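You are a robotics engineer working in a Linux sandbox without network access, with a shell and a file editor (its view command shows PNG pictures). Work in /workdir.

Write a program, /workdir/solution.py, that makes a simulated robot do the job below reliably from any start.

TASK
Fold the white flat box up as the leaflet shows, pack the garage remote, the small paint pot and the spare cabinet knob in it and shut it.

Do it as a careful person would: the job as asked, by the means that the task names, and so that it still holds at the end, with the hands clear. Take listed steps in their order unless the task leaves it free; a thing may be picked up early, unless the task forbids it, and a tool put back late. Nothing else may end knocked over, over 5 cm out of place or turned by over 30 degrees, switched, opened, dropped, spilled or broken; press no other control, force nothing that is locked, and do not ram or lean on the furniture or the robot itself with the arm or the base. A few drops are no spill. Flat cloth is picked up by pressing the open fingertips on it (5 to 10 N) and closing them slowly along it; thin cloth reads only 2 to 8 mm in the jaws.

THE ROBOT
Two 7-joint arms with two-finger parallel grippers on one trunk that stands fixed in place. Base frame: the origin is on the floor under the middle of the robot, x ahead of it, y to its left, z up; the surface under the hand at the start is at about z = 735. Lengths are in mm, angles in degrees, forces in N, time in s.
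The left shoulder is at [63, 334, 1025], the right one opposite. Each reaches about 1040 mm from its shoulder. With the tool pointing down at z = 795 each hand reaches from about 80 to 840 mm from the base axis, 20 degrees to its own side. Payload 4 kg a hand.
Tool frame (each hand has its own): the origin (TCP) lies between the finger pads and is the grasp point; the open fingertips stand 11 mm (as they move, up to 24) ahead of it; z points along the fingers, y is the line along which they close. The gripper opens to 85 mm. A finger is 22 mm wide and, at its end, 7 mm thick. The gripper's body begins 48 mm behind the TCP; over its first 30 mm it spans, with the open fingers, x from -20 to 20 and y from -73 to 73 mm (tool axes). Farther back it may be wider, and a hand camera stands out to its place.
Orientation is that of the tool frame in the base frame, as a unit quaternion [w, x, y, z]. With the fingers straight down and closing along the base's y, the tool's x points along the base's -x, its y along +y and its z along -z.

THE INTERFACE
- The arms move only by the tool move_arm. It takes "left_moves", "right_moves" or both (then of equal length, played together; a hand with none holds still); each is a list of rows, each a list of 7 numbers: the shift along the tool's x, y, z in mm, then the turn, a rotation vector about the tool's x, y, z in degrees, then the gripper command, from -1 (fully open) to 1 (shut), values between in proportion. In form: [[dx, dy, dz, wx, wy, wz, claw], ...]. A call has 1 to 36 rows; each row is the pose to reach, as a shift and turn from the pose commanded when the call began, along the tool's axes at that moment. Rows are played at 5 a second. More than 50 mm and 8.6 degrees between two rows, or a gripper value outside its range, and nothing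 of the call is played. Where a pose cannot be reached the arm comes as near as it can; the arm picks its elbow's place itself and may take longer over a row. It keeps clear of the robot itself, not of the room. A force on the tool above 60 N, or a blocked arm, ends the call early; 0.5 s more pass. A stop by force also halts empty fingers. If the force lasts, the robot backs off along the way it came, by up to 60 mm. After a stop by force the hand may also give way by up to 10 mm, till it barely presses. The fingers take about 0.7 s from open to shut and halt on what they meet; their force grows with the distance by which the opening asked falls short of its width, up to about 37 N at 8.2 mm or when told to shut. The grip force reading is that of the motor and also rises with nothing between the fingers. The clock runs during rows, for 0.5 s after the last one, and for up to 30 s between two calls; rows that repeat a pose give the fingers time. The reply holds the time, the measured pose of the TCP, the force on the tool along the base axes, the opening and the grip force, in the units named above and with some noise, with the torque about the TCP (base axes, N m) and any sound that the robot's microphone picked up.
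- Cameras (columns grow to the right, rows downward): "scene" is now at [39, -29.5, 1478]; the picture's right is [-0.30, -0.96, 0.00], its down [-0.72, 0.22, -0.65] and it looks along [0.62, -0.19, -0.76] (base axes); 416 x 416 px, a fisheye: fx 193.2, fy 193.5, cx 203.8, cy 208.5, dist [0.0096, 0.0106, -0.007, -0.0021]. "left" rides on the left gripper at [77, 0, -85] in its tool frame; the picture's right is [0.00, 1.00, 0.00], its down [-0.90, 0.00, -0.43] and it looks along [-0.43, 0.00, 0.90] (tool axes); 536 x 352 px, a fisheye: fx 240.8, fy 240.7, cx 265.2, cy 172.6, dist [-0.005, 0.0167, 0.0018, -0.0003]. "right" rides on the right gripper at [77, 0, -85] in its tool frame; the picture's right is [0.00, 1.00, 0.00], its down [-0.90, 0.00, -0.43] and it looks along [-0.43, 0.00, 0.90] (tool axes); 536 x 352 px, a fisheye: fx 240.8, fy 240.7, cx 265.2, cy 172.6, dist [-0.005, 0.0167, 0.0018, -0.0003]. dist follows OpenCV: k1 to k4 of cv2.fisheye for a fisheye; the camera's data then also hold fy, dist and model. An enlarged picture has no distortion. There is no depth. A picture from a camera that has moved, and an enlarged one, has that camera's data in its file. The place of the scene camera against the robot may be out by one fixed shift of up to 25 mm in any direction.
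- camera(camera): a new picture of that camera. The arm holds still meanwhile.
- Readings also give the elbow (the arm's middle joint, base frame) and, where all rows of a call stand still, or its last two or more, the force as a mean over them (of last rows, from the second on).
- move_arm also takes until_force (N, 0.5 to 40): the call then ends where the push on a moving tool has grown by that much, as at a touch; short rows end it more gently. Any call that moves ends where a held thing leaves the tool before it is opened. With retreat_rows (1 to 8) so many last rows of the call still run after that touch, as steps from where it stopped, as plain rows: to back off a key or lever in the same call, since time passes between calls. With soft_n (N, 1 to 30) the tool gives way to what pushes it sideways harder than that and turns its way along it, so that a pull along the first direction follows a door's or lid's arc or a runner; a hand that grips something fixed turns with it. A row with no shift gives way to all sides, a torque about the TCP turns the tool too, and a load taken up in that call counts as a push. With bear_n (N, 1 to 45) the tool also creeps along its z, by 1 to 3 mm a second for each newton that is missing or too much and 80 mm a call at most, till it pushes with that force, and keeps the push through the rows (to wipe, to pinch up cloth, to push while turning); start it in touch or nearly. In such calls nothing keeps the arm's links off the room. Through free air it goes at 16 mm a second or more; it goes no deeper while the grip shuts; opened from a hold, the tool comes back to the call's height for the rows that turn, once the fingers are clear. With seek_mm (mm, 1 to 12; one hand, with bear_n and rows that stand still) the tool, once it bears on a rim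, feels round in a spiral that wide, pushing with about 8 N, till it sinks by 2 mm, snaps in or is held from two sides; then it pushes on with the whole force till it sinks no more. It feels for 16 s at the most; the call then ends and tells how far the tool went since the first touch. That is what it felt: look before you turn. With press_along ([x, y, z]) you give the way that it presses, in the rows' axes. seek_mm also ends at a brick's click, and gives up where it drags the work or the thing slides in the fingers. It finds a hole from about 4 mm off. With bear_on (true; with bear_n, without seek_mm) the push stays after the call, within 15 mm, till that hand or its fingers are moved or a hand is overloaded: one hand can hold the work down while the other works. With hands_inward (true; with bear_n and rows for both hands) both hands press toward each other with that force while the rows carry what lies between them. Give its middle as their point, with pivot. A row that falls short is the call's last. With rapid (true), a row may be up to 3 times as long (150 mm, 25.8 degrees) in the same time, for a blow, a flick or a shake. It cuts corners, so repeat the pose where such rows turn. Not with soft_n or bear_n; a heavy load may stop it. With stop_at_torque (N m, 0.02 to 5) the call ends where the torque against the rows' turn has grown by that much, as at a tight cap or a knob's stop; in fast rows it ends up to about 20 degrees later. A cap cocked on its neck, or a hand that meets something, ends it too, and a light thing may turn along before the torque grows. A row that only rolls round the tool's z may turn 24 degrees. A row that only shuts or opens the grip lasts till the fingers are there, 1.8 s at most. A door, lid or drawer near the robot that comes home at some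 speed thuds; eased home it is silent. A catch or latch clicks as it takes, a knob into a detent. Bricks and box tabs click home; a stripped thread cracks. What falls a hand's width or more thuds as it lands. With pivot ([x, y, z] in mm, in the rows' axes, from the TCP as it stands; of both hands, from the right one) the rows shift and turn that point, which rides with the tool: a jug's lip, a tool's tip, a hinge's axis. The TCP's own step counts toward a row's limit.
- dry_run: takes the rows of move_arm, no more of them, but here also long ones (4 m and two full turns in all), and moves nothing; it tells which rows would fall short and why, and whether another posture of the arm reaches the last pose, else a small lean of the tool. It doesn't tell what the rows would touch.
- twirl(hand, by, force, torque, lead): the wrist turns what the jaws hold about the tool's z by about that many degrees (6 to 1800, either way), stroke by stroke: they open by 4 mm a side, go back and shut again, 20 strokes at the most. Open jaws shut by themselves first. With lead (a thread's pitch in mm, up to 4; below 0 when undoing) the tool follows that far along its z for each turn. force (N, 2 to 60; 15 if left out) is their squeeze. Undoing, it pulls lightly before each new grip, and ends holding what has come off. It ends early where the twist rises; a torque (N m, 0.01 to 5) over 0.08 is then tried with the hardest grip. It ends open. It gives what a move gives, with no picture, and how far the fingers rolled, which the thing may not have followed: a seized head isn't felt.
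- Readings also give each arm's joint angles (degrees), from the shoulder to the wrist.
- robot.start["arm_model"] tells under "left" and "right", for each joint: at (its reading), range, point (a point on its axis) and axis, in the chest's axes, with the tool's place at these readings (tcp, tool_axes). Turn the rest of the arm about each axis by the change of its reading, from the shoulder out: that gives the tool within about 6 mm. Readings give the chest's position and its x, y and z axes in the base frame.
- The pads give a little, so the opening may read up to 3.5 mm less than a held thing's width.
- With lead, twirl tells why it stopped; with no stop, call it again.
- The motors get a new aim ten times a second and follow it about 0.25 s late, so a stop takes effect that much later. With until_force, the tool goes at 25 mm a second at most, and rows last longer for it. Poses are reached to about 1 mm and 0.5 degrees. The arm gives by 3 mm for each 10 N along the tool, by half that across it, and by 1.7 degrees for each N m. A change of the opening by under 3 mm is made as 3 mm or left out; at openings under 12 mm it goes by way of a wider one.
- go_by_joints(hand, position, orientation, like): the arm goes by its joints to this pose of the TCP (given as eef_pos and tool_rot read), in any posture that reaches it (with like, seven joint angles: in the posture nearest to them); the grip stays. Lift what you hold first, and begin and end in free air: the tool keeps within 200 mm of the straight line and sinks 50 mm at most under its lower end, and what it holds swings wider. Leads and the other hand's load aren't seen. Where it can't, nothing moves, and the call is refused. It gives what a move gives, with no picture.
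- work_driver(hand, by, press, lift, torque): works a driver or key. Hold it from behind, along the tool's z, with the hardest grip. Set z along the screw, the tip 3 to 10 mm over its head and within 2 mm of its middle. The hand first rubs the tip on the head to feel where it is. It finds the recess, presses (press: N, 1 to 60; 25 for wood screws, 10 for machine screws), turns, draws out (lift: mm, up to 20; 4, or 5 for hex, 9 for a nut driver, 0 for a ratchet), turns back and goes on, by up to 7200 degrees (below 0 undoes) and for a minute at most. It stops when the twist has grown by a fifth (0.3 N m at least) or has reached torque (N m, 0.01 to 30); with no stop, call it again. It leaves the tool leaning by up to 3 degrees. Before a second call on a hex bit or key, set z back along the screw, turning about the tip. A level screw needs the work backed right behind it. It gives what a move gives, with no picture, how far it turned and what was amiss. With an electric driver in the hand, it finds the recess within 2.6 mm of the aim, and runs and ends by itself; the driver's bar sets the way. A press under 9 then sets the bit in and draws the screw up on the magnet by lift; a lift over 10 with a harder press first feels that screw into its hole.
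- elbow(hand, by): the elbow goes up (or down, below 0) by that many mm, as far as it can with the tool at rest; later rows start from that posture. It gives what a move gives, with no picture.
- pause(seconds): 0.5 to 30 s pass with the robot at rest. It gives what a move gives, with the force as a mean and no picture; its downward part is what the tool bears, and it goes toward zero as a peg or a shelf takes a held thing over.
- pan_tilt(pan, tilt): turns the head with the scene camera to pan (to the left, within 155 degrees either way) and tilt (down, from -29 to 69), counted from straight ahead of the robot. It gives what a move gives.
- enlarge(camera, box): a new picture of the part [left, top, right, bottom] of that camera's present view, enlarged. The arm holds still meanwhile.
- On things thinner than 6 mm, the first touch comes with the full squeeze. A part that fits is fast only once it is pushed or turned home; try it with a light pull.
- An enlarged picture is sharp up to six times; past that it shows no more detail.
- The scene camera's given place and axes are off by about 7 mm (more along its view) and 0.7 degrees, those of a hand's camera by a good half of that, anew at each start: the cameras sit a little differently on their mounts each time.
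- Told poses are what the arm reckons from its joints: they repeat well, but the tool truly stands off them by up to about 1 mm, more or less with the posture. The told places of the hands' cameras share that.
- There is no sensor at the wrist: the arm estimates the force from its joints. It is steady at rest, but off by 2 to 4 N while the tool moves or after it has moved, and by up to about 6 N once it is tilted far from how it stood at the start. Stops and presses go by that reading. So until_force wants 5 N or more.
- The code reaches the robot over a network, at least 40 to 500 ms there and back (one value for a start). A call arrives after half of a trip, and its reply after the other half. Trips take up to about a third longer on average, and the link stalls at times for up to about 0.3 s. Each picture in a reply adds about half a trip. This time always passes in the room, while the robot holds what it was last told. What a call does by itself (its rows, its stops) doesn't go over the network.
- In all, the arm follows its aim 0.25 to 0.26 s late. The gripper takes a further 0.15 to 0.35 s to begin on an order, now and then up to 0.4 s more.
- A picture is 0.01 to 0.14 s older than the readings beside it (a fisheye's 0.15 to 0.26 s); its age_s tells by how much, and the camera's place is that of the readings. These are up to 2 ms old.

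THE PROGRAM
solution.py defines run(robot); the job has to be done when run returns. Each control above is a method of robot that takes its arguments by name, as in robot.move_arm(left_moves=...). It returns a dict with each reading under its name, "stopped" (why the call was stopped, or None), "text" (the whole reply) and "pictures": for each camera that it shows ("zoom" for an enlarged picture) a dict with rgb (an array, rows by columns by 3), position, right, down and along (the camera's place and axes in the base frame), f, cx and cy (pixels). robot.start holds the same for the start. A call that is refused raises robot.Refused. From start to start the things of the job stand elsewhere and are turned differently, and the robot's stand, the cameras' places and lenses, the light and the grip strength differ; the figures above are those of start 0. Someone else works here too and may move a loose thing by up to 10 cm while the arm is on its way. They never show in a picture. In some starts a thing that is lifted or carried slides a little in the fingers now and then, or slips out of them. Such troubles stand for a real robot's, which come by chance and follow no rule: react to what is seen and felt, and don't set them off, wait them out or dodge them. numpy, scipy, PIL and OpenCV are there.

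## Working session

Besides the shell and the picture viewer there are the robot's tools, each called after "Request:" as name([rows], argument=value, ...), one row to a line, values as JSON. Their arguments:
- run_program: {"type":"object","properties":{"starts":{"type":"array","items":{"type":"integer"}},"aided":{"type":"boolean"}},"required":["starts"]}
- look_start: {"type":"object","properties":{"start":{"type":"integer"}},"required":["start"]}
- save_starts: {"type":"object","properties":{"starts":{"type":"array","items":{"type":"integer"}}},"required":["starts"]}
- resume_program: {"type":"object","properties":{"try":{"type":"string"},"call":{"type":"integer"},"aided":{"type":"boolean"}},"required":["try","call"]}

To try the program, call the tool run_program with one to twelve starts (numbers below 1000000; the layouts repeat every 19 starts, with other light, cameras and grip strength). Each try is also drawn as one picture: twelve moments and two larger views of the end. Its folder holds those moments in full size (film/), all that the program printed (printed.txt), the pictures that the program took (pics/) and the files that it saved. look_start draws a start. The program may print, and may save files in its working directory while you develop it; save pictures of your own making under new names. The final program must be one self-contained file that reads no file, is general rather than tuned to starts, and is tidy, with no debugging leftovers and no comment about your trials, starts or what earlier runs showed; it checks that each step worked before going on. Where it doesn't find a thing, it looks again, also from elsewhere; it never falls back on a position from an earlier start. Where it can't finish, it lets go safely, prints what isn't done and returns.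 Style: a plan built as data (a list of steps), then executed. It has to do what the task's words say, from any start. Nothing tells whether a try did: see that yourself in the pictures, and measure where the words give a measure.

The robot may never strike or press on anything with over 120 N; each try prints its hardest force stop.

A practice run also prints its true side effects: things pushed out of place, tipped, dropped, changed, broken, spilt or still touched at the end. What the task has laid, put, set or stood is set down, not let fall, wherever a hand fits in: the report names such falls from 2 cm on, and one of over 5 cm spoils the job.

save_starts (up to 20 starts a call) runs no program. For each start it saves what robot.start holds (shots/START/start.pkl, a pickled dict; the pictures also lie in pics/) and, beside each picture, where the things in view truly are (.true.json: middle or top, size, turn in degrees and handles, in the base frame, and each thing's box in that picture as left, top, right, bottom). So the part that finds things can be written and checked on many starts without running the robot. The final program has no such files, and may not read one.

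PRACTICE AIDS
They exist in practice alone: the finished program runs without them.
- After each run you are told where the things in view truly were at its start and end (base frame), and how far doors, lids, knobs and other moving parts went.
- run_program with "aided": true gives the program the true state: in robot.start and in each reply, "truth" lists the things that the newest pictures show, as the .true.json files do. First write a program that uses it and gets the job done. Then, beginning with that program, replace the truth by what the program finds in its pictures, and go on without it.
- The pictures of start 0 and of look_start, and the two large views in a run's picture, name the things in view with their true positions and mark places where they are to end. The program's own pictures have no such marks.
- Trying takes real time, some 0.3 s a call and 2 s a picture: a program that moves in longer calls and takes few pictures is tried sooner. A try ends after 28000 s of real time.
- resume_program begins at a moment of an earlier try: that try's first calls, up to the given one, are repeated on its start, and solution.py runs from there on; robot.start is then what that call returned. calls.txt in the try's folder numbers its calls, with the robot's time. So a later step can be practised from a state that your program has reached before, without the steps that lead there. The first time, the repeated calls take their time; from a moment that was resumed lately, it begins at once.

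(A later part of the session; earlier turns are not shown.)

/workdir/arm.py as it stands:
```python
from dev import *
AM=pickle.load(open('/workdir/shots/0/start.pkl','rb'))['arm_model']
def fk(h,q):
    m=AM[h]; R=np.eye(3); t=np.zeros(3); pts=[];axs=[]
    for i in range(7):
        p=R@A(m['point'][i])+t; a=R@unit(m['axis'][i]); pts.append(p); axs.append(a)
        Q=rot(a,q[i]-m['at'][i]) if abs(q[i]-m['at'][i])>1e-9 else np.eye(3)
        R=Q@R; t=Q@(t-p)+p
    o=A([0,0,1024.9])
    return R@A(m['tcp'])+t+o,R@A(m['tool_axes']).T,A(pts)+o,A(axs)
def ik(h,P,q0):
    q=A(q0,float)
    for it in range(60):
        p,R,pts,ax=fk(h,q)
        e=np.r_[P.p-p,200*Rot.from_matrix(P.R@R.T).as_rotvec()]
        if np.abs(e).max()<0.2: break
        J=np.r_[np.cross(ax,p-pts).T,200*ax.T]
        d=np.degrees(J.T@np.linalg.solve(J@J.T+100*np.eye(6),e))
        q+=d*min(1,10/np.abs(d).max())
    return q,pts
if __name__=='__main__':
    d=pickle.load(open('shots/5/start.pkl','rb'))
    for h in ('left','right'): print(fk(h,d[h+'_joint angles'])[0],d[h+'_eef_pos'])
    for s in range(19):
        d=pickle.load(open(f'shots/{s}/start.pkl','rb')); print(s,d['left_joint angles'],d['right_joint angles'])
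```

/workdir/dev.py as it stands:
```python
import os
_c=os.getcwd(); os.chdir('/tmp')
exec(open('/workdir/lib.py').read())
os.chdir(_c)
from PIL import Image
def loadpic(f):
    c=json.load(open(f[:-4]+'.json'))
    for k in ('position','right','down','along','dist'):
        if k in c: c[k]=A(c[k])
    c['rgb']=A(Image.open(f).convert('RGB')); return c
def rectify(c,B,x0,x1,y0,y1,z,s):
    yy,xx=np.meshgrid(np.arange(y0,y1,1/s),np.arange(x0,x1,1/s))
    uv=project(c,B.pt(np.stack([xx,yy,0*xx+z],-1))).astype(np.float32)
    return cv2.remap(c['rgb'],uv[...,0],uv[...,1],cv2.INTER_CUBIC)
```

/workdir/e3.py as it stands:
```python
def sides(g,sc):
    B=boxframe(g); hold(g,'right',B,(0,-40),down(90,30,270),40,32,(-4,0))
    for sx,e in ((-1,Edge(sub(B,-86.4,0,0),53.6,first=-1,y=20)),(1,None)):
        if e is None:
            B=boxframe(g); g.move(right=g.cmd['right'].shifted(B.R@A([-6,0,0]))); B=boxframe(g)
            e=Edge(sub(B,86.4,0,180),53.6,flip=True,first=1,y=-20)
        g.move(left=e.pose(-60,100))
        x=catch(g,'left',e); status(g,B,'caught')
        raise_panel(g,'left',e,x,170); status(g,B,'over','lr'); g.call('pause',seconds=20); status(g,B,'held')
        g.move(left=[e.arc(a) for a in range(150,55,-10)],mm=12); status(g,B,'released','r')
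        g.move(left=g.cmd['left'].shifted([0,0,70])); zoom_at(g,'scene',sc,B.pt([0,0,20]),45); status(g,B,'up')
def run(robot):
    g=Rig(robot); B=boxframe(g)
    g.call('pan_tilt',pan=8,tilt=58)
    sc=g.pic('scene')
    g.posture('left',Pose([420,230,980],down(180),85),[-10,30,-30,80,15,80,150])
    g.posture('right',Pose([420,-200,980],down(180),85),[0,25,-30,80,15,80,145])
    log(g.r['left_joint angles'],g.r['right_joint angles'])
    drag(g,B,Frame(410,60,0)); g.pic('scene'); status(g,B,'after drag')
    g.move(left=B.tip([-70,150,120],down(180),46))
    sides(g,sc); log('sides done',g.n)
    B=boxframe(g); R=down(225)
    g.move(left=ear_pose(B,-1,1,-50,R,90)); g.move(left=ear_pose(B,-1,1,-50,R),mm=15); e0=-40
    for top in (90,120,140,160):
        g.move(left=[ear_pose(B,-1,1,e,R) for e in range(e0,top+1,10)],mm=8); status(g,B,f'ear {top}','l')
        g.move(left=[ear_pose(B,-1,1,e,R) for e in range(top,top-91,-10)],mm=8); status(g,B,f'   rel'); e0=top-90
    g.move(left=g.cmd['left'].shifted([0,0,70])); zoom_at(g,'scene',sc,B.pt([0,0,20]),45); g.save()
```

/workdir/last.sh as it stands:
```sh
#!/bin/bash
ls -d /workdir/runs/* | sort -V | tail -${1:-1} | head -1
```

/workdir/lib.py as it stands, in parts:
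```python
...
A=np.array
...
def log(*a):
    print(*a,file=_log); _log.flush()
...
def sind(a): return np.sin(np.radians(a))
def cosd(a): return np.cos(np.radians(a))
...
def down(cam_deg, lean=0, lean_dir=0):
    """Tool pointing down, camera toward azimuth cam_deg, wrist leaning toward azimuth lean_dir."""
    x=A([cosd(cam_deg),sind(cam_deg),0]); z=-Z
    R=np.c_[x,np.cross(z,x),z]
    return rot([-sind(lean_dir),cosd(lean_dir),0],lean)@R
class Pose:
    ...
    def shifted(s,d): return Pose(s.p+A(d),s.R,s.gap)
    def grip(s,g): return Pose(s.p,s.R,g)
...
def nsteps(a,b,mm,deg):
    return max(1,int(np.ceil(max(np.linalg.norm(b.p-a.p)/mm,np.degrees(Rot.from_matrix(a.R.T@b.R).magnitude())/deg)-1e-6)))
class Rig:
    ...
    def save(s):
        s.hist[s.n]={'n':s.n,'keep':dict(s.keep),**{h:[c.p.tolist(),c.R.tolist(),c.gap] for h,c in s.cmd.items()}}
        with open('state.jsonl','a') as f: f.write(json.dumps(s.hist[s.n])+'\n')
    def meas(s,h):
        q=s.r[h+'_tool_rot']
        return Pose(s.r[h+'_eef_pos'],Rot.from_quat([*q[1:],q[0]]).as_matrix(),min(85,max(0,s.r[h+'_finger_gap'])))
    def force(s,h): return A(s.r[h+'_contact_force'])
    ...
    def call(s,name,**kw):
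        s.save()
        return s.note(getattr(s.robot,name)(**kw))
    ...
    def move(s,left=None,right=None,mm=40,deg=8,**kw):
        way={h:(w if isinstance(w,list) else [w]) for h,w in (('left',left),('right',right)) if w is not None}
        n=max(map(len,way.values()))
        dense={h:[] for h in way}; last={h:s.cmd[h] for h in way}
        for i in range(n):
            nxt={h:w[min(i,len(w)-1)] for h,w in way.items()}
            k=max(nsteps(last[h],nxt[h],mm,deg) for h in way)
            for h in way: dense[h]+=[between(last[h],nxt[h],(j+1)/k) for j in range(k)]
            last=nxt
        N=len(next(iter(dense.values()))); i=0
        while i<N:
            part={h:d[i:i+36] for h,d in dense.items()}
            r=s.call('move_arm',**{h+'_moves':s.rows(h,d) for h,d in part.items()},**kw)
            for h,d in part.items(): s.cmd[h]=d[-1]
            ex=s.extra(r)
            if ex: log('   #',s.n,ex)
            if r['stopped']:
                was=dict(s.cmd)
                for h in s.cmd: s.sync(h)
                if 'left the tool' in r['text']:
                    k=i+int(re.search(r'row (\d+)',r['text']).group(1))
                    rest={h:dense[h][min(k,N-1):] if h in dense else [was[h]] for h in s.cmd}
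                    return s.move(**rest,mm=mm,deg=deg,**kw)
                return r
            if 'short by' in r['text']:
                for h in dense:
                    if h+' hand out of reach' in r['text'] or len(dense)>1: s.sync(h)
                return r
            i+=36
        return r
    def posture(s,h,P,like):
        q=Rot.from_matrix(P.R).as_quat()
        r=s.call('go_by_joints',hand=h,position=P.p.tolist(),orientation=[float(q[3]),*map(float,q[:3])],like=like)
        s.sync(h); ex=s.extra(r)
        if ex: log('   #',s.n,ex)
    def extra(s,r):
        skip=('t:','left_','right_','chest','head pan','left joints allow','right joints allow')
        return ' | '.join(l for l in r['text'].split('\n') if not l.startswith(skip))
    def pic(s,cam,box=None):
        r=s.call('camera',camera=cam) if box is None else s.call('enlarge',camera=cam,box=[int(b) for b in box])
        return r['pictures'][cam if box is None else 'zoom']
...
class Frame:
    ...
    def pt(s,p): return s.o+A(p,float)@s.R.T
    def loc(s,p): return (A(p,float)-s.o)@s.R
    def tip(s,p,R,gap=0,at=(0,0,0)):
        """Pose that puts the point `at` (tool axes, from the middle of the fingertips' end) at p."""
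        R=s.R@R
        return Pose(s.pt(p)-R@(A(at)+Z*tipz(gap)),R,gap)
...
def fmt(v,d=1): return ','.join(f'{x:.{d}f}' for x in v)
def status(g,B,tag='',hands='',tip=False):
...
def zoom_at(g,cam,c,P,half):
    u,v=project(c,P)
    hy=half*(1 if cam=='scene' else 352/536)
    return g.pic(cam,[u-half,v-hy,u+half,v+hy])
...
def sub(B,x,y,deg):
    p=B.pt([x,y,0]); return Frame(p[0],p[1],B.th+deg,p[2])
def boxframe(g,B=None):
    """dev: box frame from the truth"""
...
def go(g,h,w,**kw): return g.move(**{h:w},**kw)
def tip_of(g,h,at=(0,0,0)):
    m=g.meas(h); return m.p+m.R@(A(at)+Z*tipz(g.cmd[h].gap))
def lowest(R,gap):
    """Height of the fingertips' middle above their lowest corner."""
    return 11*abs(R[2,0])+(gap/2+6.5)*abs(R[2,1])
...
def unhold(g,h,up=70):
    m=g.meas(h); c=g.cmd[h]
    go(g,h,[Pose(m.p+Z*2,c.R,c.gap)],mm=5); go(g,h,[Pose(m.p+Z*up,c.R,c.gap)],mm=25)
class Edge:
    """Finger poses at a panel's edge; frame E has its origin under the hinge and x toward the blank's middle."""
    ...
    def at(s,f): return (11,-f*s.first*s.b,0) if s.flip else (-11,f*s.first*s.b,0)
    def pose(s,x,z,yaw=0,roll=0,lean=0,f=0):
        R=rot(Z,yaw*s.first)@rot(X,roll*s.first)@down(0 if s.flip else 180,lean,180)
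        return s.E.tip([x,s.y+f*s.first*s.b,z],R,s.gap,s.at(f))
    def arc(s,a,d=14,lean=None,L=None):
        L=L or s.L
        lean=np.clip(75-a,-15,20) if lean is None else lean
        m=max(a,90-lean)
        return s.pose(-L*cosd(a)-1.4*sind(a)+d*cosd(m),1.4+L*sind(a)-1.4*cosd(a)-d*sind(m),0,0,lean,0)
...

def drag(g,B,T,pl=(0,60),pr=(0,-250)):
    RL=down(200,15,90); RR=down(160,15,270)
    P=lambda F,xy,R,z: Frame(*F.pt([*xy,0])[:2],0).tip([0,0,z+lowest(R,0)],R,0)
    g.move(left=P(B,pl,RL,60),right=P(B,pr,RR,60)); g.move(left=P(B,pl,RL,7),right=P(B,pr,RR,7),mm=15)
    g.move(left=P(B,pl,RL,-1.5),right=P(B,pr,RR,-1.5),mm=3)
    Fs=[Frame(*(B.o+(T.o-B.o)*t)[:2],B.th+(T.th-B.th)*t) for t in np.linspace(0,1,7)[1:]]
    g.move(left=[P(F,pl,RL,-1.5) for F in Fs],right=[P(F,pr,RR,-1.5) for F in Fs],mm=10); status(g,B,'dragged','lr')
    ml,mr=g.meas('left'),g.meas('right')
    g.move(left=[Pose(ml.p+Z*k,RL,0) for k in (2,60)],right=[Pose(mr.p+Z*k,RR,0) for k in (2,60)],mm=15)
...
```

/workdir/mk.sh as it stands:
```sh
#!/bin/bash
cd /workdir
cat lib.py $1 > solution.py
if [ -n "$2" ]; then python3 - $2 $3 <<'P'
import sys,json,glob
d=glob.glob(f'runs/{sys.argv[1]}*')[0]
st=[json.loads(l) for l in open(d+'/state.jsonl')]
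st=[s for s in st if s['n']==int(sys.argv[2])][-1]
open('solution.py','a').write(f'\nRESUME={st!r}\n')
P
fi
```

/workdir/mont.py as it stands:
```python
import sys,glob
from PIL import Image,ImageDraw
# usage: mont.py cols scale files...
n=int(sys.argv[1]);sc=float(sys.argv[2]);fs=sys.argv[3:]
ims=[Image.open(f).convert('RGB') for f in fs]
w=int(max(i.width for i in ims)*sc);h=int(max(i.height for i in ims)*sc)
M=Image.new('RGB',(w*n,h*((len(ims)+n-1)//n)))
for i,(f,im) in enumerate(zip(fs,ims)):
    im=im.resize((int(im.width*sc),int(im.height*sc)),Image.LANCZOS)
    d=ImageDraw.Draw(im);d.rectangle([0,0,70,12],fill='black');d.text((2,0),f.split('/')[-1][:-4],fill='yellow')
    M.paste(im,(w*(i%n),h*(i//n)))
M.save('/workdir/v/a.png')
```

```bash
cd /workdir && python3 - <<'E'
from arm import *
import glob
for s in range(19):
    d=pickle.load(open(f'shots/{s}/start.pkl','rb'))
    T={}
    for f in glob.glob(f'shots/{s}/pics/*.true.json'):
        t=json.load(open(f))
        for x in (t if isinstance(t,list) else t['things']): T[x['name']]=x
    print(s,T['white flat box']['foot_top_z'],np.round(d['left_eef_pos']),np.round(d['left_joint angles'])[[0,2,6]],np.round(d['right_eef_pos']),np.round(d['right_joint angles'])[[0,2,6]])
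q=A([-10,30,-30,80,15,80,0.])
for j in (0,30):
    q[6]=j; p,R,_,_=fk('left',q); print(np.round(p),np.degrees(np.arctan2(R[1,0],R[0,0])))
    p,R,_,_=fk('right',q); print(np.round(p),np.degrees(np.arctan2(R[1,0],R[0,0])))
E
```

```text
0 [735.0, 738.0] [481. 416. 999.] [  34.   73. -137.] [ 375.  -35. 1069.] [ 38.  -7. 135.]
1 [735.0, 738.0] [ 523.  344. 1022.] [-40. -73. 149.] [ 531. -117. 1025.] [  8. -30. 144.]
2 [735.0, 738.0] [ 473.  506. 1006.] [   8.   46. -139.] [ 376.   -3. 1052.] [ 44.  -2. 134.]
3 [735.0, 738.0] [514. 550. 979.] [  -8.   31. -141.] [376.  -4. 977.] [ 46.  -0. 134.]
4 [735.0, 738.0] [ 518.  166. 1021.] [ -1. -34. 147.] [ 427. -172. 1074.] [-11. -46. 144.]
5 [735.0, 738.0] [ 486.  244. 1044.] [-18. -44. 153.] [ 481. -254. 1035.] [-34. -77. 136.]
6 [735.0, 738.0] [ 473.  267. 1022.] [-34. -66. 144.] [ 373.  -48. 1028.] [ 37.  -7. 136.]
7 [735.0, 738.0] [533. 532. 996.] [   3.   47. -137.] [ 454.  -74. 1047.] [ 22. -16. 142.]
8 [735.0, 738.0] [ 490.  390. 1051.] [  30.   58. -152.] [ 376.   16. 1058.] [ 49.   2. 133.]
9 [735.0, 738.0] [567. 509. 987.] [   2.   42. -142.] [ 376.  -20. 1031.] [ 43.  -2. 135.]
10 [735.0, 738.0] [502. 376. 988.] [  34.   62. -147.] [ 373.  -52. 1035.] [ 35.  -9. 136.]
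11 [735.0, 738.0] [ 457.  295. 1054.] [-42. -71. 149.] [ 527. -132. 1020.] [  1. -39. 141.]
12 [735.0, 738.0] [502. 483. 975.] [   6.   40. -144.] [ 456.  -63. 1001.] [ 21. -20. 138.]
13 [735.0, 738.0] [518. 306. 988.] [-34. -63. 148.] [ 452.  -82. 1054.] [ 22. -16. 143.]
14 [735.0, 738.0] [514. 359. 990.] [  35.   62. -149.] [ 518. -165. 1034.] [ -4. -41. 144.]
15 [735.0, 738.0] [ 477.  262. 1041.] [-16. -36. 159.] [ 516. -172.  996.] [ -8. -44. 142.]
16 [735.0, 738.0] [ 533.  395. 1010.] [  27.   60. -147.] [ 537.  -80. 1003.] [ 13. -29. 141.]
17 [735.0, 738.0] [ 514.  328. 1046.] [-35. -60. 156.] [ 527. -131. 1008.] [  3. -35. 142.]
18 [735.0, 738.0] [ 452.  302. 1068.] [-45. -76. 148.] [ 514. -177. 1002.] [ -9. -47. 141.]
[514. 270. 998.] -20.801802680612575
[ 513. -270.  998.] 20.808190994661796
[514. 270. 998.] -50.93709352810376
[ 513. -270.  998.] 50.94366216425667
```

```bash
cd /workdir && python3 - <<'E'
s=open('lib.py').read()
i=s.index('def drag(')if 'def drag(' in s else len(s)
s=s[:i]
s=s.replace("skip=('t:',","skip=('stops so far','t:',")
s=s.replace("""        while i<N:
            part={h:d[i:i+36] for h,d in dense.items()}""","""        while i<N:
            k=1
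            while k<36 and i+k<N and all(nsteps(s.cmd[h],d[i+k],1e9,160)==1 for h,d in dense.items()): k+=1
            part={h:d[i:i+k] for h,d in dense.items()}""").replace("            i+=36\n","            i+=k\n")
s+='''
SHOULDER={'left':A([63,334]),'right':A([63,-334])}
def wrap(a): return (a+180)%360-180
def heading(v): return np.degrees(np.arctan2(v[1],v[0]))
def swing_twist(R):
    n=np.cross(-Z,R[:,2]); sw=n/max(np.linalg.norm(n),1e-9)*np.arccos(np.clip(-R[2,2],-1,1))
    return sw,heading(Rot.from_rotvec(-sw).apply(R[:,0]))
def route(g,h,goal,over=110):
    """Up, across (rolling the way the wrist allows) and down."""
    c=g.cmd[h]; top=735+over
    a=A([*c.p[:2],max(c.p[2],top)]); b=A([*goal.p[:2],max(goal.p[2],top)])
    (s0,t0),(s1,t1)=swing_twist(c.R),swing_twist(goal.R)
    radial=lambda P: heading((P.p-300*P.R[:,2])[:2]-SHOULDER[h])
    sgn=-1 if h=='left' else 1; j=g.r[h+'_joint angles'][6]
    d=min((wrap(t1-t0)+k for k in (-360,0,360)),key=lambda d:abs(j+sgn*(d-wrap(radial(goal)-radial(c)))))
    return [Pose(a,c.R,c.gap)]+[Pose(a+(b-a)*t,Rot.from_rotvec(s0+(s1-s0)*t).as_matrix()@down(t0+d*t),c.gap+(goal.gap-c.gap)*t) for t in (.25,.5,.75,1)]+[goal]
def travel(g,over=110,**goals):
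    return g.move(**{h:route(g,h,P,over) for h,P in goals.items()},mm=45)
HOME={'left':Pose([400,330,960],down(0),46),'right':Pose([400,-330,960],down(0),46)}
def ready(g):
    travel(g,250,**HOME)
    for h in HOME: g.posture(h,HOME[h],[0,15,0,100,0,65,0])
def hold(g,h,B,xy,R,gap=0,newtons=32,against=(0,0),z=2.8):
    z0=z+lowest(R,gap)
    travel(g,**{h:B.tip([*xy,z0+25],R,gap)}); go(g,h,B.tip([*xy,z0+4],R,gap),mm=10); f0=g.force(h)
    go(g,h,B.tip([*xy,z0-3],R,gap),mm=3)
    want=B.R@A([*against,newtons])
    for i in range(3):
        miss=want-(g.force(h)-f0)
        if i and np.abs(miss).max()<2: break
        go(g,h,g.cmd[h].shifted(-miss*A([.6,.6,.47])),mm=4)
    log(f'   hold {h} F',fmt((g.force(h)-f0)@B.R),'e',fmt((g.meas(h).p-g.cmd[h].p)@B.R))
def catch(g,h,e,push=11):
    P=e.pose; L=e.L
    travel(g,**{h:P(-L-8,25,-5,0,1,1)}); go(g,h,[P(-L-8,5,-5,0,1,1)],mm=10); go(g,h,[P(-L-8,-1,-5,0,1,1),P(-L-5,-1,-5,0,1,1)],mm=3); f0=g.force(h)
    x=-L+push*.5
    for i in range(3):
        go(g,h,P(x,-1,-5,0,1,1),mm=3); F=-((g.force(h)-f0)@e.E.R)[0]
        edge=e.E.loc(tip_of(g,h,e.at(1)))
        log(f'   press x{x+L:.1f} F{F:.1f} edge',fmt(edge+[L,0,0]))
        if F>push-1.5: break
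        x+=(push-F)*1.1
    go(g,h,[P(x,5,-5,3,1,1),P(x,10,-5,7,3,1),P(x,10,0,7,3,1),P(x,3,4,7,3,-1)],mm=3,deg=3)
    log('   caught F',fmt((g.force(h)-f0)@e.E.R),'e',fmt((g.meas(h).p-g.cmd[h].p)@e.E.R))
    return x
def drag(g,B,T,pl=(0,60),pr=(0,-250)):
    RL=down(20,15,90); RR=down(-20,15,270)
    P=lambda F,xy,R,z: Frame(*F.pt([*xy,0])[:2],0).tip([0,0,z+lowest(R,0)],R,0)
    travel(g,left=P(B,pl,RL,30),right=P(B,pr,RR,30)); g.move(left=P(B,pl,RL,7),right=P(B,pr,RR,7),mm=15)
    g.move(left=P(B,pl,RL,-1.5),right=P(B,pr,RR,-1.5),mm=3)
    Fs=[Frame(*(B.o+(T.o-B.o)*t)[:2],B.th+(T.th-B.th)*t) for t in np.linspace(0,1,7)[1:]]
    g.move(left=[P(F,pl,RL,-1.5) for F in Fs],right=[P(F,pr,RR,-1.5) for F in Fs],mm=10); status(g,B,'dragged','lr')
    ml,mr=g.meas('left'),g.meas('right')
    g.move(left=[Pose(ml.p+Z*k,RL,0) for k in (2,60)],right=[Pose(mr.p+Z*k,RR,0) for k in (2,60)],mm=15)
def see(g,B,at=(0,0,20),half=45):
    if 'sc' not in g.__dict__: g.sc=g.pic('scene')
    return zoom_at(g,'scene',g.sc,B.pt(at),half)
'''
open('lib.py','w').write(s)
E
cat > e4.py <<'E'
def sides(g):
    B=boxframe(g); hold(g,'right',B,(0,-50),down(270,30,270),40,32,(-3,0))
    for sx in (-1,1):
        B=boxframe(g)
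        e=Edge(sub(B,sx*86.4,0,90+sx*90),53.6,flip=True,first=sx,y=sx*21)
        x=catch(g,'left',e); status(g,B,'caught')
        P=e.pose
        w=[P(x+dx,z,4*(1-i/7),7*(1-i/7),lean,-1) for i,(dx,z,lean) in enumerate(((0,8,8),(1,13,14),(2,18,20),(4,23,20),(7,27,20),(10,30,20),(13,33,20)))]
        g.move(left=w,mm=6); status(g,B,'raised','l')
        e.E=sub(boxframe(g),sx*86.4,0,90+sx*90); w=[]
        for a in range(70,161,5):
            e.y=-sx*np.interp(a,[70,105],[-21,40]); w.append(e.arc(a))
        g.move(left=w,mm=8); status(g,B,'over','lr'); g.call('pause',seconds=20); status(g,B,'held')
        g.move(left=[e.arc(a) for a in range(150,55,-10)],mm=12); status(g,B,'released','r')
        g.move(left=g.cmd['left'].shifted([0,0,70])); see(g,B); status(g,B,'up')
    unhold(g,'right')
def ear_pose(B,sx,sy,e,gap,z=30,r=36,out=0):
    d=A([-sx*sind(e),sy*cosd(e),0]); az=heading(d)
    return B.tip(A([sx*(86.4+out),sy*88.2,z])+r*d,down(az),gap)
def ear(g,h,sx,sy,tops=(150,)):
    B=boxframe(g); P=lambda *a,**k: ear_pose(B,sx,sy,*a,**k)
    travel(g,**{h:P(0,44,70,out=9)}); go(g,h,P(0,44,out=9),mm=12)
    go(g,h,[P(0,20,out=5),P(0,0),P(0,0),P(0,0)],mm=12); status(g,B,f'pinched gap {g.r[h+"_finger_gap"]} {g.r[h+"_grip_force"]}',h[0]); e0=0
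    for top in tops:
        go(g,h,[P(e,0) for e in range(e0,top+1,5)]); status(g,B,f'ear {top} Tz {g.r[h+"_wrist_torque"][2]}',h[0])
        e0=top-50
        go(g,h,[P(e,0) for e in range(top,e0-1,-5)]+[P(e0,20),P(e0,30),P(e0,30)]); status(g,B,'   rel')
        if top!=tops[-1]: go(g,h,[P(e0,0)]*4)
    go(g,h,P(e0,30,90),mm=20); see(g,B); status(g,B,'ear done')
def run(robot):
    g=Rig(robot); B=boxframe(g)
    g.call('pan_tilt',pan=8,tilt=58)
    ready(g); log(g.r['left_joint angles'],g.r['right_joint angles'])
    drag(g,B,Frame(455,96,0)); see(g,B); status(g,B,'after drag')
    travel(g,left=B.tip([-70,150,120],down(0),46))
    sides(g); log('sides done',g.n)
    hold(g,'right',boxframe(g),(0,-200),down(270,20,270),80,15)
    ear(g,'left',-1,1,(60,100,130,150)); ear(g,'left',1,1); log('front ears done',g.n)
    g.save()
E
./mk.sh e4.py
```

```text
(no output)
```

Request:
run_program(starts=[0], aided=true)

```text
start 0: the program ran to its end; ended at 211 s after 77 calls; force stops 0; side effects: owners box lid is still touched; picture: runs/016_start0/film.png
truly, at the start (base frame, mm): white flat box middle [483.0, 128.0, 736.0], turned -179.0 degrees; garage remote middle [586.0, 393.0, 743.0], turned -97.0 degrees; white flat box inside top [483.0, 126.0, 738.0], turned -179.0 degrees; small paint pot middle [445.0, -327.0, 748.0], turned 23.0 degrees; spare cabinet knob middle [460.0, 378.0, 747.0], turned -33.0 degrees; white flat box inner wall middle [480.0, 305.0, 736.0], turned to -0.0 degrees (shut 90.0, open 0.0); white flat box wall top middle [481.0, 276.0, 736.0], turned to -0.0 degrees (shut 90.0, open 0.0); white flat box front wall middle [481.0, 246.0, 736.0], turned to -0.0 degrees (shut 90.0, open 0.0); white flat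 box left front ear middle [594.0, 247.0, 736.0], turned to -0.0 degrees (shut 90.0, open 0.0); white flat box right front ear middle [368.0, 244.0, 736.0], turned to -0.0 degrees (shut 90.0, open 0.0); white flat box right back ear middle [371.0, 9.0, 736.0], turned to 0.0 degrees (shut 90.0, open 0.0); white flat box right lid wing middle [383.0, -108.0, 736.0], turned to 0.0 degrees (shut 90.0, open 0.0); white flat box back wall middle [484.0, 9.0, 736.0], turned to -0.0 degrees (shut 90.0, open 0.0); white flat box lid middle [485.0, -104.0, 736.0], turned to 0.0 degrees (shut 90.0, open 0.0); white flat box right side middle [369.0, 126.0, 736.0], turned to 0.0 degrees (shut 90.0, open 0.0); white flat box lid flap middle [487.0, -212.0, 736.0], turned to 0.0 degrees (shut 90.0, open 0.0)
truly, at the end (base frame, mm): white flat box middle [465.0, 98.0, 737.0], turned 179.0 degrees; garage remote middle [586.0, 393.0, 743.0], turned -97.0 degrees; white flat box inside top [465.0, 96.0, 738.0], turned 179.0 degrees; small paint pot middle [445.0, -327.0, 748.0], turned 23.0 degrees; spare cabinet knob middle [460.0, 378.0, 747.0], turned -33.0 degrees; white flat box lid middle [462.0, -133.0, 736.0], turned to 0.0 degrees (shut 90.0, open 0.0); white flat box back wall middle [463.0, -20.0, 736.0], turned to -0.0 degrees (shut 90.0, open 0.0); white flat box right lid wing middle [359.0, -135.0, 737.0], turned to 0.0 degrees (shut 90.0, open 0.0); white flat box left lid wing middle [565.0, -138.0, 737.0], turned to 0.0 degrees (shut 90.0, open 0.0); white flat box front wall middle [466.0, 216.0, 737.0], turned to 0.0 degrees (shut 90.0, open 0.0); white flat box left front ear middle [579.0, 214.0, 737.0], turned to 0.2 degrees (shut 90.0, open 0.0); white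 flat box right back ear middle [362.0, -14.0, 763.0], turned to -30.1 degrees (shut 90.0, open 0.0); white flat box lid flap middle [461.0, -241.0, 736.0], turned to 0.0 degrees (shut 90.0, open 0.0); white flat box right front ear middle [408.0, 193.0, 763.0], turned to 79.1 degrees (shut 90.0, open 0.0); white flat box wall top middle [466.0, 246.0, 737.0], turned to -0.0 degrees (shut 90.0, open 0.0); white flat box left back ear middle [576.0, -21.0, 737.0], turned to 0.4 degrees (shut 90.0, open 0.0)
truly, parts that move: white flat box inner wall turns from 90 (shut) to 0 (open) degrees: -0 at the start, -0 to -0 on the way, -0 at the end; white flat box wall top turns from 90 (shut) to 0 (open) degrees: -0 at the start, -0 to -0 on the way, -0 at the end; white flat box front wall turns from 90 (shut) to 0 (open) degrees: -0 at the start, -0 to 0.1 on the way, 0 at the end; white flat box left front ear turns from 90 (shut) to 0 (open) degrees: -0 at the start, -0 to 0.2 on the way, 0.2 at the end; white flat box right front ear turns from 90 (shut) to 0 (open) degrees: -0 at the start, -55 to 150.4 on the way, 79.1 at the end; white flat box right back ear turns from 90 (shut) to 0 (open) degrees: 0 at the start, -54.9 to 0 on the way, -30.1 at the end; white flat box right lid wing turns from 90 (shut) to 0 (open) degrees: 0 at the start, 0 to 0 on the way, 0 at the end; white flat box back wall turns from 90 (shut) to 0 (open) degrees: -0 at the start, -0.4 to 0.3 on the way, -0 at the end
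```

```bash
cd /workdir && D=$(./last.sh); cat $D/log.txt; ls $D $D/pics | head -40
```

```text
[-1.7, 10.4, -2.0, 112.2, 0.8, 57.5, -0.9] [-2.0, 10.4, -2.1, 112.2, 0.5, 57.5, -0.3]
[9] dragged L:e(0.5,-0.8,2.7) F(1.8,3.4,2.7) R:e(2.8,0.5,2.8) F(0.9,2.3,5.3) box(459,99,737) y-180 t0
[12] after drag box(458,99,737) y-180 t0
   hold right F -3.5,-0.9,31.9 e 3.7,3.9,18.4
   press x5.5 F6.9 edge 0.6,-51.4,0.5
   press x10.0 F10.8 edge 2.4,-51.0,0.6
   caught F -6.4,-0.3,-2.9 e -3.9,-0.2,-0.2
[25] caught Rs=9 box(463,99,736) y179 t0
[26] raised L:e(-3.0,-0.3,2.1) F(-8.6,1.8,-0.5) Rs=44 box(464,99,736) y179 t0
[27] over L:e(-2.5,-1.7,8.6) F(-9.8,-0.3,17.3) R:e(6.8,4.1,18.2) F(0.3,-0.4,29.9) Rs=146 Rf=-23 Rb=-23 box(465,98,736) y179 t0
[28] held Rs=154 Rf=-55 Rb=-55
[29] released R:e(7.0,4.1,18.1) F(0.2,-0.4,29.8) Rs=92 Rf=-30 Rb=-30
[31] up
   press x5.5 F6.4 edge 0.7,52.0,2.5
   press x10.6 F1.5 edge 9.8,52.4,2.8
   press x21.0 F1.2 edge 20.2,52.1,2.9
   caught F 1.5,-0.4,-0.3 e -0.4,2.0,1.7
[39] caught
[40] raised L:e(0.3,-1.2,1.9) F(1.4,0.3,-0.6)
[41] over L:e(0.5,-1.6,1.5) F(-0.0,0.2,0.1) R:e(6.7,4.2,18.1) F(-0.1,-0.6,29.9)
[42] held
[43] released R:e(6.6,4.2,18.1) F(-0.5,-1.0,30.7)
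[45] up
   # 46 stopped in row 5 (right hand): the held thing left the tool; the commanded pose is now the measured one
sides done 48
   hold right F -1.5,0.2,14.2 e 0.8,0.8,7.7
[57] pinched gap 2.9 32.0 L:e(-0.8,-0.2,-0.0) F(1.0,-0.1,-0.6) Rs=90 Rf=0 box(465,98,737) y179 t0
[58] ear 60 Tz -0.19 L:e(-1.1,0.0,0.4) F(-1.3,1.6,-0.7) Rf=60
[59]    rel Rs=89 Rf=21
[61] ear 100 Tz -0.08 L:e(-1.4,0.4,0.5) F(-0.2,3.3,0.7) Rs=90 Rf=100
[62]    rel Rf=50
[64] ear 130 Tz -0.11 L:e(-0.9,1.2,0.3) F(0.3,3.7,-1.3) Rf=130
[65]    rel Rf=67
[67] ear 150 Tz 0.0 L:e(-0.9,0.3,1.2) F(1.2,2.9,-1.3) Rf=150
[68]    rel Rf=84
[70] ear done Rf=79
[73] pinched gap 0.0 29.2 L:e(-0.7,-0.2,0.8) F(0.7,0.7,-0.9)
   # 74 left hand out of reach, approached as far as the arm can: row 27 (row 27: joint 7 at its end (1 is at the shoulder); short by 3.0 mm and 5.0 degrees)
[74] ear 150 Tz 0.11 L:e(0.0,0.0,0.0) F(-0.3,0.5,-1.0)
   # 75 left hand out of reach, approached as far as the arm can: row 1 (row 1: joint 7 at its end (1 is at the shoulder); short by 4.0 mm and 6.0 degrees)
[75]    rel
[77] ear done
front ears done 77
/workdir/runs/016_start0:
calls.txt
film
film.png
log.txt
pics
printed.txt
solution.py
state.jsonl

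/workdir/runs/016_start0/pics:
000_left.json
000_left.png
000_right.json
000_right.png
000_scene.json
000_scene.png
014_scene.json
014_scene.png
015_zoom.json
015_zoom.png
040_zoom.json
040_zoom.png
059_zoom.json
059_zoom.png
091_zoom.json
091_zoom.png
099_zoom.json
099_zoom.png
```

```bash
cd /workdir
python3 - <<'E'
s=open('/workdir/lib.py').read()
s+='''
def catch(g,h,e,push=11,L=None):
    P=e.pose; L=L or e.L; tip=lambda: e.E.loc(tip_of(g,h,e.at(1)))
    travel(g,**{h:P(-L-8,25,-5,0,1,1)}); go(g,h,[P(-L-8,4,-5,0,1,1)],mm=10); f0=g.force(h)
    go(g,h,[P(-L-8,-3,-5,0,1,1)],mm=3); z0=tip()[2]; log(f'   table z{z0:.1f} F',fmt((g.force(h)-f0)@e.E.R))
    x=-L+push*.4; z=z0-2.5
    for i in range(4):
        go(g,h,P(x,z,-5,0,1,1),mm=3); F=(g.force(h)-f0)@e.E.R
        log(f'   press x{x+L:.1f} z{z:.1f} F',fmt(F),'edge',fmt(tip()+[L,0,0]))
        if -F[0]>push-1.5: break
        x+=min(5,(push+F[0])*1.1); z-=max(0,tip()[2]-z0)*2
    go(g,h,[P(x,z0+5,-5,3,1,1),P(x,z0+10,-5,7,3,1),P(x,z0+10,0,7,3,1),P(x,z0+3,4,7,3,-1)],mm=3,deg=3)
    log('   caught F',fmt((g.force(h)-f0)@e.E.R),'e',fmt((g.meas(h).p-g.cmd[h].p)@e.E.R))
    return x
def under(e,x):
    k=53.6/e.L
    return [e.pose(x+dx*k,z,4*(1-i/7),7*(1-i/7),lean,-1) for i,(dx,z,lean) in enumerate(((0,8,8),(1,13,14),(2,18,20),(4,23,20),(7,27,20),(10,30,20),(13,33,20)))]
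def sides(g,top=152,wait=10):
    B=boxframe(g); hold(g,'right',B,(0,-50),down(270,30,270),40,32,(-3,0))
    for sx in (-1,1):
        B=boxframe(g)
        e=Edge(sub(B,sx*86.4,0,90+sx*90),53.6,flip=True,first=sx,y=sx*21)
        x=catch(g,'left',e); status(g,B,'caught')
        g.move(left=under(e,x),mm=6); status(g,B,'raised','l')
        e.E=sub(boxframe(g),sx*86.4,0,90+sx*90); w=[]
        for a in range(top-80,top+1,5):
            e.y=-sx*np.interp(a,[70,105],[-21,40]); w.append(e.arc(a))
        g.move(left=w,mm=8); status(g,B,'over','lr'); g.call('pause',seconds=wait); status(g,B,'held')
        g.move(left=[e.arc(a) for a in range(top-10,55,-10)],mm=12); status(g,B,'released','r')
        g.move(left=g.cmd['left'].shifted([0,0,70])); see(g,B); status(g,B,'up')
    unhold(g,'right')
def ear_pose(B,sx,sy,e,gap,z=30,r=36,out=0):
    d=A([-sx*sind(e),sy*cosd(e),0]); az=heading(-sx*d)
    return B.tip(A([sx*(86.4+out),sy*88.2,z])+r*d,down(az),gap)
def ear(g,h,sx,sy,top=152):
    B=boxframe(g); P=lambda *a,**k: ear_pose(B,sx,sy,*a,**k)
    travel(g,**{h:P(0,60,70,out=14)}); go(g,h,P(0,60,out=14),mm=12)
    go(g,h,[P(0,20,out=5),P(0,0),P(0,0),P(0,0)],mm=12); status(g,B,f'pinched gap {g.r[h+"_finger_gap"]} {g.r[h+"_grip_force"]}',h[0])
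    go(g,h,[P(e,0) for e in range(0,top+1,4)],deg=8)
    go(g,h,[P(e,0) for e in range(top,89,-8)]+[P(90,20),P(90,30),P(90,30),P(90,30,90)],mm=20); status(g,B,'   rel')
'''
open('/workdir/lib.py','w').write(s)
E
cat > e5.py <<'E'
def front(g):
    h='left'; B=boxframe(g); hold(g,'right',B,(0,-40),down(270,18,270),0,25); B=boxframe(g)
    e=Edge(sub(B,0,91.6,-90),111.1,gap=30)
    x=catch(g,h,e,6); status(g,B,'caught')
    g.move(left=under(e,x),mm=6); status(g,B,'raised','l')
    g.move(left=[e.arc(a,16) for a in range(30,76,5)],mm=8); status(g,B,'75','l'); see(g,B,(0,90,40),30)
    def stick(y,z,turn,gap=0):
        R=down(90-turn); w=11*abs(R[1,0])+(gap/2+7)*abs(R[1,1])
        return B.tip([0,y+w,z],R,gap)
    y75=91.6+95*cosd(75)+2
    g.move(left=[stick(y75,92,0),stick(y75,92,0)]+[stick(y75,92,t) for t in range(15,91,15)],deg=8); status(g,B,'turned','l')
    g.move(left=[stick(91.6+95*cosd(a)+1.4,95*sind(a),90) for a in (80,85,90)],mm=6); status(g,B,'90','l')
    for lo,hi in ((10,40),(50,70),(80,90)):
        g.move(left=[stick(88+5*cosd(a)-44*sind(a),56+40*cosd(a)+2*sind(a),90,np.interp(a,[0,80],[0,52])) for a in range(lo,hi+1,10)],mm=6); status(g,B,f'over {hi}','l')
    see(g,B,(0,90,40),30); log('flat',g.n)
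    def strad(a,r=33):
        yi=84.7-r*cosd(a)-1.4*sind(a); yo=93+np.interp(a,[10,50],[8,0])
        return B.tip([0,(yi+yo)/2,54.4-r*sind(a)+1.4*cosd(a)],down(0),yo-yi)
    for lo,hi in ((10,30),(40,50),(60,70),(80,90)):
        g.move(left=[strad(a) for a in range(lo,hi+1,5)]+[strad(hi)]*2,mm=6); status(g,B,f'down {hi} gap {g.r["left_finger_gap"]} {g.r["left_grip_force"]}','l')
    g.move(left=[strad(90).grip(0)]*5); status(g,B,f'pinch gap {g.r["left_finger_gap"]} {g.r["left_grip_force"]}','l')
    g.move(left=[strad(90).grip(30)]*4+[strad(90).grip(30).shifted([0,0,80])],mm=20); unhold(g,'right'); see(g,B,(0,90,40),30); status(g,B,'front done')
def run(robot):
    g=Rig(robot); B=boxframe(g)
    g.call('pan_tilt',pan=8,tilt=58)
    ready(g)
    drag(g,B,Frame(450,96,0)); see(g,B); status(g,B,'after drag')
    travel(g,left=B.tip([-70,150,120],down(0),46))
    sides(g); log('sides done',g.n)
    hold(g,'right',boxframe(g),(0,-200),down(270,20,270),0,15)
    ear(g,'left',-1,1); ear(g,'left',1,1); unhold(g,'right'); 
    hold(g,'left',boxframe(g),(0,150),down(90,20,90),0,15)
    ear(g,'right',-1,-1); ear(g,'right',1,-1); unhold(g,'left'); see(g,boxframe(g)); status(g,B,'ears done')
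    front(g)
    g.save()
E
./mk.sh e5.py
```

```text
(no output)
```

Request:
run_program(starts=[0], aided=true)

```text
start 0: the program ran to its end; ended at 275 s after 117 calls; force stops 0; side effects: none; picture: runs/017_start0/film.png
truly, at the start (base frame, mm): white flat box middle [483.0, 128.0, 736.0], turned -179.0 degrees; garage remote middle [586.0, 393.0, 743.0], turned -97.0 degrees; white flat box inside top [483.0, 126.0, 738.0], turned -179.0 degrees; small paint pot middle [445.0, -327.0, 748.0], turned 23.0 degrees; spare cabinet knob middle [460.0, 378.0, 747.0], turned -33.0 degrees; white flat box inner wall middle [480.0, 305.0, 736.0], turned to -0.0 degrees (shut 90.0, open 0.0); white flat box wall top middle [481.0, 276.0, 736.0], turned to -0.0 degrees (shut 90.0, open 0.0); white flat box front wall middle [481.0, 246.0, 736.0], turned to -0.0 degrees (shut 90.0, open 0.0); white flat box left front ear middle [594.0, 247.0, 736.0], turned to -0.0 degrees (shut 90.0, open 0.0); white flat box right front ear middle [368.0, 244.0, 736.0], turned to -0.0 degrees (shut 90.0, open 0.0); white flat box right back ear middle [371.0, 9.0, 736.0], turned to 0.0 degrees (shut 90.0, open 0.0); white flat box right lid wing middle [383.0, -108.0, 736.0], turned to 0.0 degrees (shut 90.0, open 0.0); white flat box back wall middle [484.0, 9.0, 736.0], turned to -0.0 degrees (shut 90.0, open 0.0); white flat box lid middle [485.0, -104.0, 736.0], turned to 0.0 degrees (shut 90.0, open 0.0); white flat box right side middle [369.0, 126.0, 736.0], turned to 0.0 degrees (shut 90.0, open 0.0); white flat box lid flap middle [487.0, -212.0, 736.0], turned to 0.0 degrees (shut 90.0, open 0.0)
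truly, at the end (base frame, mm): white flat box middle [457.0, 100.0, 737.0], turned -180.0 degrees; garage remote middle [586.0, 393.0, 743.0], turned -97.0 degrees; white flat box inside top [457.0, 99.0, 738.0], turned -180.0 degrees; small paint pot middle [445.0, -327.0, 748.0], turned 23.0 degrees; spare cabinet knob middle [460.0, 378.0, 747.0], turned -33.0 degrees; white flat box inner wall middle [456.0, 204.0, 798.0], turned to 69.1 degrees (shut 90.0, open 0.0); white flat box wall top middle [456.0, 226.0, 781.0], turned to 29.6 degrees (shut 90.0, open 0.0); white flat box left back ear middle [518.0, 7.0, 765.0], turned to 79.2 degrees (shut 90.0, open 0.0); white flat box right back ear middle [398.0, 7.0, 765.0], turned to 79.5 degrees (shut 90.0, open 0.0); white flat box front wall middle [456.0, 209.0, 757.0], turned to 51.0 degrees (shut 90.0, open 0.0); white flat box left front ear middle [516.0, 192.0, 766.0], turned to 83.2 degrees (shut 90.0, open 0.0); white flat box right front ear middle [397.0, 191.0, 765.0], turned to 84.0 degrees (shut 90.0, open 0.0); white flat box back wall middle [458.0, -18.0, 737.0], turned to -0.0 degrees (shut 90.0, open 0.0); white flat box left side middle [546.0, 101.0, 763.0], turned to 84.9 degrees (shut 90.0, open 0.0); white flat box right side middle [369.0, 100.0, 763.0], turned to 85.9 degrees (shut 90.0, open 0.0); white flat box lid middle [458.0, -131.0, 736.0], turned to -0.0 degrees (shut 90.0, open 0.0)
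truly, parts that move: white flat box inner wall turns from 90 (shut) to 0 (open) degrees: -0 at the start, -0 to 121.1 on the way, 69.1 at the end; white flat box wall top turns from 90 (shut) to 0 (open) degrees: -0 at the start, -0.2 to 58.3 on the way, 29.6 at the end; white flat box front wall turns from 90 (shut) to 0 (open) degrees: -0 at the start, -0.3 to 92.2 on the way, 51 at the end; white flat box left front ear turns from 90 (shut) to 0 (open) degrees: -0 at the start, -17.6 to 151 on the way, 83.2 at the end; white flat box right front ear turns from 90 (shut) to 0 (open) degrees: -0 at the start, -22 to 151 on the way, 84 at the end; white flat box right back ear turns from 90 (shut) to 0 (open) degrees: 0 at the start, -21.9 to 150.3 on the way, 79.5 at the end; white flat box right lid wing turns from 90 (shut) to 0 (open) degrees: 0 at the start, 0 to 0 on the way, 0 at the end; white flat box back wall turns from 90 (shut) to 0 (open) degrees: -0 at the start, -0.1 to 0.1 on the way, -0 at the end
```

```bash
cd /workdir && D=$(./last.sh); cat $D/log.txt; python3 mont.py 4 0.7 $D/pics/*zoom.png
```

```text
[9] dragged L:e(1.3,0.8,2.5) F(1.3,3.1,4.2) R:e(3.5,0.0,2.3) F(2.1,3.5,6.4) box(455,100,736) y-180 t0
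[12] after drag box(455,99,737) y-180 t0
   hold right F -3.6,-2.0,30.6 e 2.5,1.9,14.9
   table z0.0 F -0.2,-0.3,4.9
   press x4.4 z-2.5 F -3.7,-0.5,6.1 edge 0.1,-50.6,-0.1
   press x9.4 z-2.5 F -10.5,-1.2,6.4 edge 0.9,-50.5,-0.2
   caught F -5.2,-1.6,-2.0 e -5.8,0.5,-1.2
[24] caught Rs=8 box(457,99,736) y180 t0
[25] raised L:e(-4.5,0.2,1.9) F(-7.9,3.2,0.0) Rs=43 box(458,100,736) y180 t0
[26] over L:e(-3.4,-1.1,5.5) F(-7.3,-1.2,10.9) R:e(4.9,2.5,14.8) F(-0.7,-0.8,30.0) Rs=141 Rf=-12 Rb=-12 box(459,100,736) y179 t0
[27] held Rs=144 Rf=-22 Rb=-22 box(459,100,736) y180 t0
[28] released R:e(5.1,2.6,14.7) F(-0.6,-0.7,30.1) Rs=86 Rf=-9 Rb=-9
[30] up
   table z0.3 F 0.9,0.2,4.5
   press x4.4 z-2.2 F -7.5,1.7,0.0 edge 0.6,51.6,0.1
   press x8.2 z-2.2 F -11.1,1.9,-0.7 edge 0.9,51.2,0.8
   caught F -10.4,2.0,-1.5 e -4.3,0.5,1.1
[37] caught Ls=11 box(458,100,736) y180 t0
[38] raised L:e(2.9,0.3,1.5) F(8.3,0.5,-0.6) Ls=45 box(457,100,736) y-180 t0
[39] over L:e(3.9,-2.6,7.5) F(5.3,1.0,9.8) R:e(3.5,3.3,14.8) F(-1.9,-0.0,29.9) Ls=139 Lf=-8 Lb=-8
[40] held Ls=142 Lf=-18 Lb=-18
[41] released R:e(3.5,3.3,14.8) F(-2.3,-0.2,29.9) Ls=84 Lf=-6 Lb=-6
[43] up
   # 45 stopped in row 2 (right hand): the held thing left the tool; the commanded pose is now the measured one
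sides done 46
   hold right F -0.4,0.7,14.5 e 2.4,2.0,8.2
[56] pinched gap 2.9 31.7 L:e(-0.2,-0.4,1.2) F(-0.3,-0.7,-0.9) Rs=90 Rf=0 box(457,100,737) y-180 t0
[59]    rel Rs=86 Rf=80
[62] pinched gap 2.9 31.3 L:e(-0.4,-0.1,1.6) F(0.7,0.9,-0.9) Ls=90 Lf=0
[65]    rel Ls=85 Lf=79 box(457,99,737) y-180 t0
   hold left F 0.0,-0.2,13.1 e 1.9,-1.2,7.6
[75] pinched gap 2.9 31.2 R:e(-0.2,0.9,0.3) F(-1.0,-0.7,1.6) Rs=90 Rb=0
[78]    rel Rs=86 Rb=80 box(457,100,737) y-180 t0
[81] pinched gap 2.9 31.8 R:e(0.5,0.1,0.7) F(0.7,0.4,1.2) Ls=90 Lb=0
[84]    rel Ls=85 Lb=79
[87] ears done
   hold right F -1.3,-1.0,24.9 e 3.9,2.9,14.6
   table z0.0 F 0.2,0.3,3.9
   press x2.4 z-2.5 F -4.2,-1.0,1.9 edge 0.6,20.7,0.1
   press x4.4 z-2.5 F -7.2,-1.7,2.1 edge 0.7,20.8,0.0
   caught F -3.3,0.6,-0.2 e -2.5,0.1,1.8
[99] caught FW=3 WT=2 IW=2 box(457,100,736) y-180 t0
[100] raised L:e(-0.9,0.8,1.2) F(-1.5,4.2,-1.5) FW=13 WT=8 IW=7
[101] 75 L:e(-0.6,0.5,1.6) F(-0.4,1.8,0.2) Ls=81 Rs=82 Lf=84 Rf=85 FW=66 IW=8
[103] turned L:e(-0.4,-0.1,1.5) F(0.2,2.4,0.2) Lf=86 Rf=86 FW=74 WT=6 IW=5
[104] 90 L:e(-0.6,-0.2,1.2) F(-0.7,2.5,-0.4) Lf=89 Rf=89 FW=88
[105] over 40 L:e(-0.1,-0.2,3.1) F(0.3,2.5,2.3) Lf=103 Rf=104 FW=92 WT=22 IW=13
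[106] over 70 L:e(0.1,-1.0,3.5) F(-0.4,1.5,4.6) Lf=99 Rf=100 WT=47 IW=14
[107] over 90 L:e(0.3,-1.4,4.7) F(-0.8,-0.4,4.3) Lf=98 Rf=98 FW=91 WT=46 IW=35
flat 108
[109] down 30 gap 43.2 1.3 L:e(0.4,-2.5,4.9) F(-0.6,-1.9,5.5) Ls=83 Rs=83 Lf=91 Rf=91 FW=89 WT=37 IW=79
[110] down 50 gap 30.8 0.1 L:e(0.7,-0.7,8.1) F(0.6,-0.8,5.4) Ls=84 Rs=84 Lf=92 Rf=92 FW=90 WT=32 IW=98
[111] down 70 gap 26.0 18.0 L:e(0.3,-2.2,6.8) F(-1.5,-1.1,9.9) Ls=85 Rs=85 Lf=90 Rf=90 FW=89 WT=36 IW=109
[112] down 90 gap 12.7 7.8 L:e(0.4,-1.8,4.6) F(0.1,0.5,4.9) Ls=87 Rs=87 FW=90 WT=50 IW=121
[113] pinch gap 9.2 26.8 L:e(0.3,-0.2,3.6) F(0.0,2.0,3.8) Ls=88 Rs=88 WT=58
[117] front done Ls=85 Rs=86 Lf=83 Rf=84 FW=51 WT=30 IW=69 box(457,100,737) y-180 t0
```

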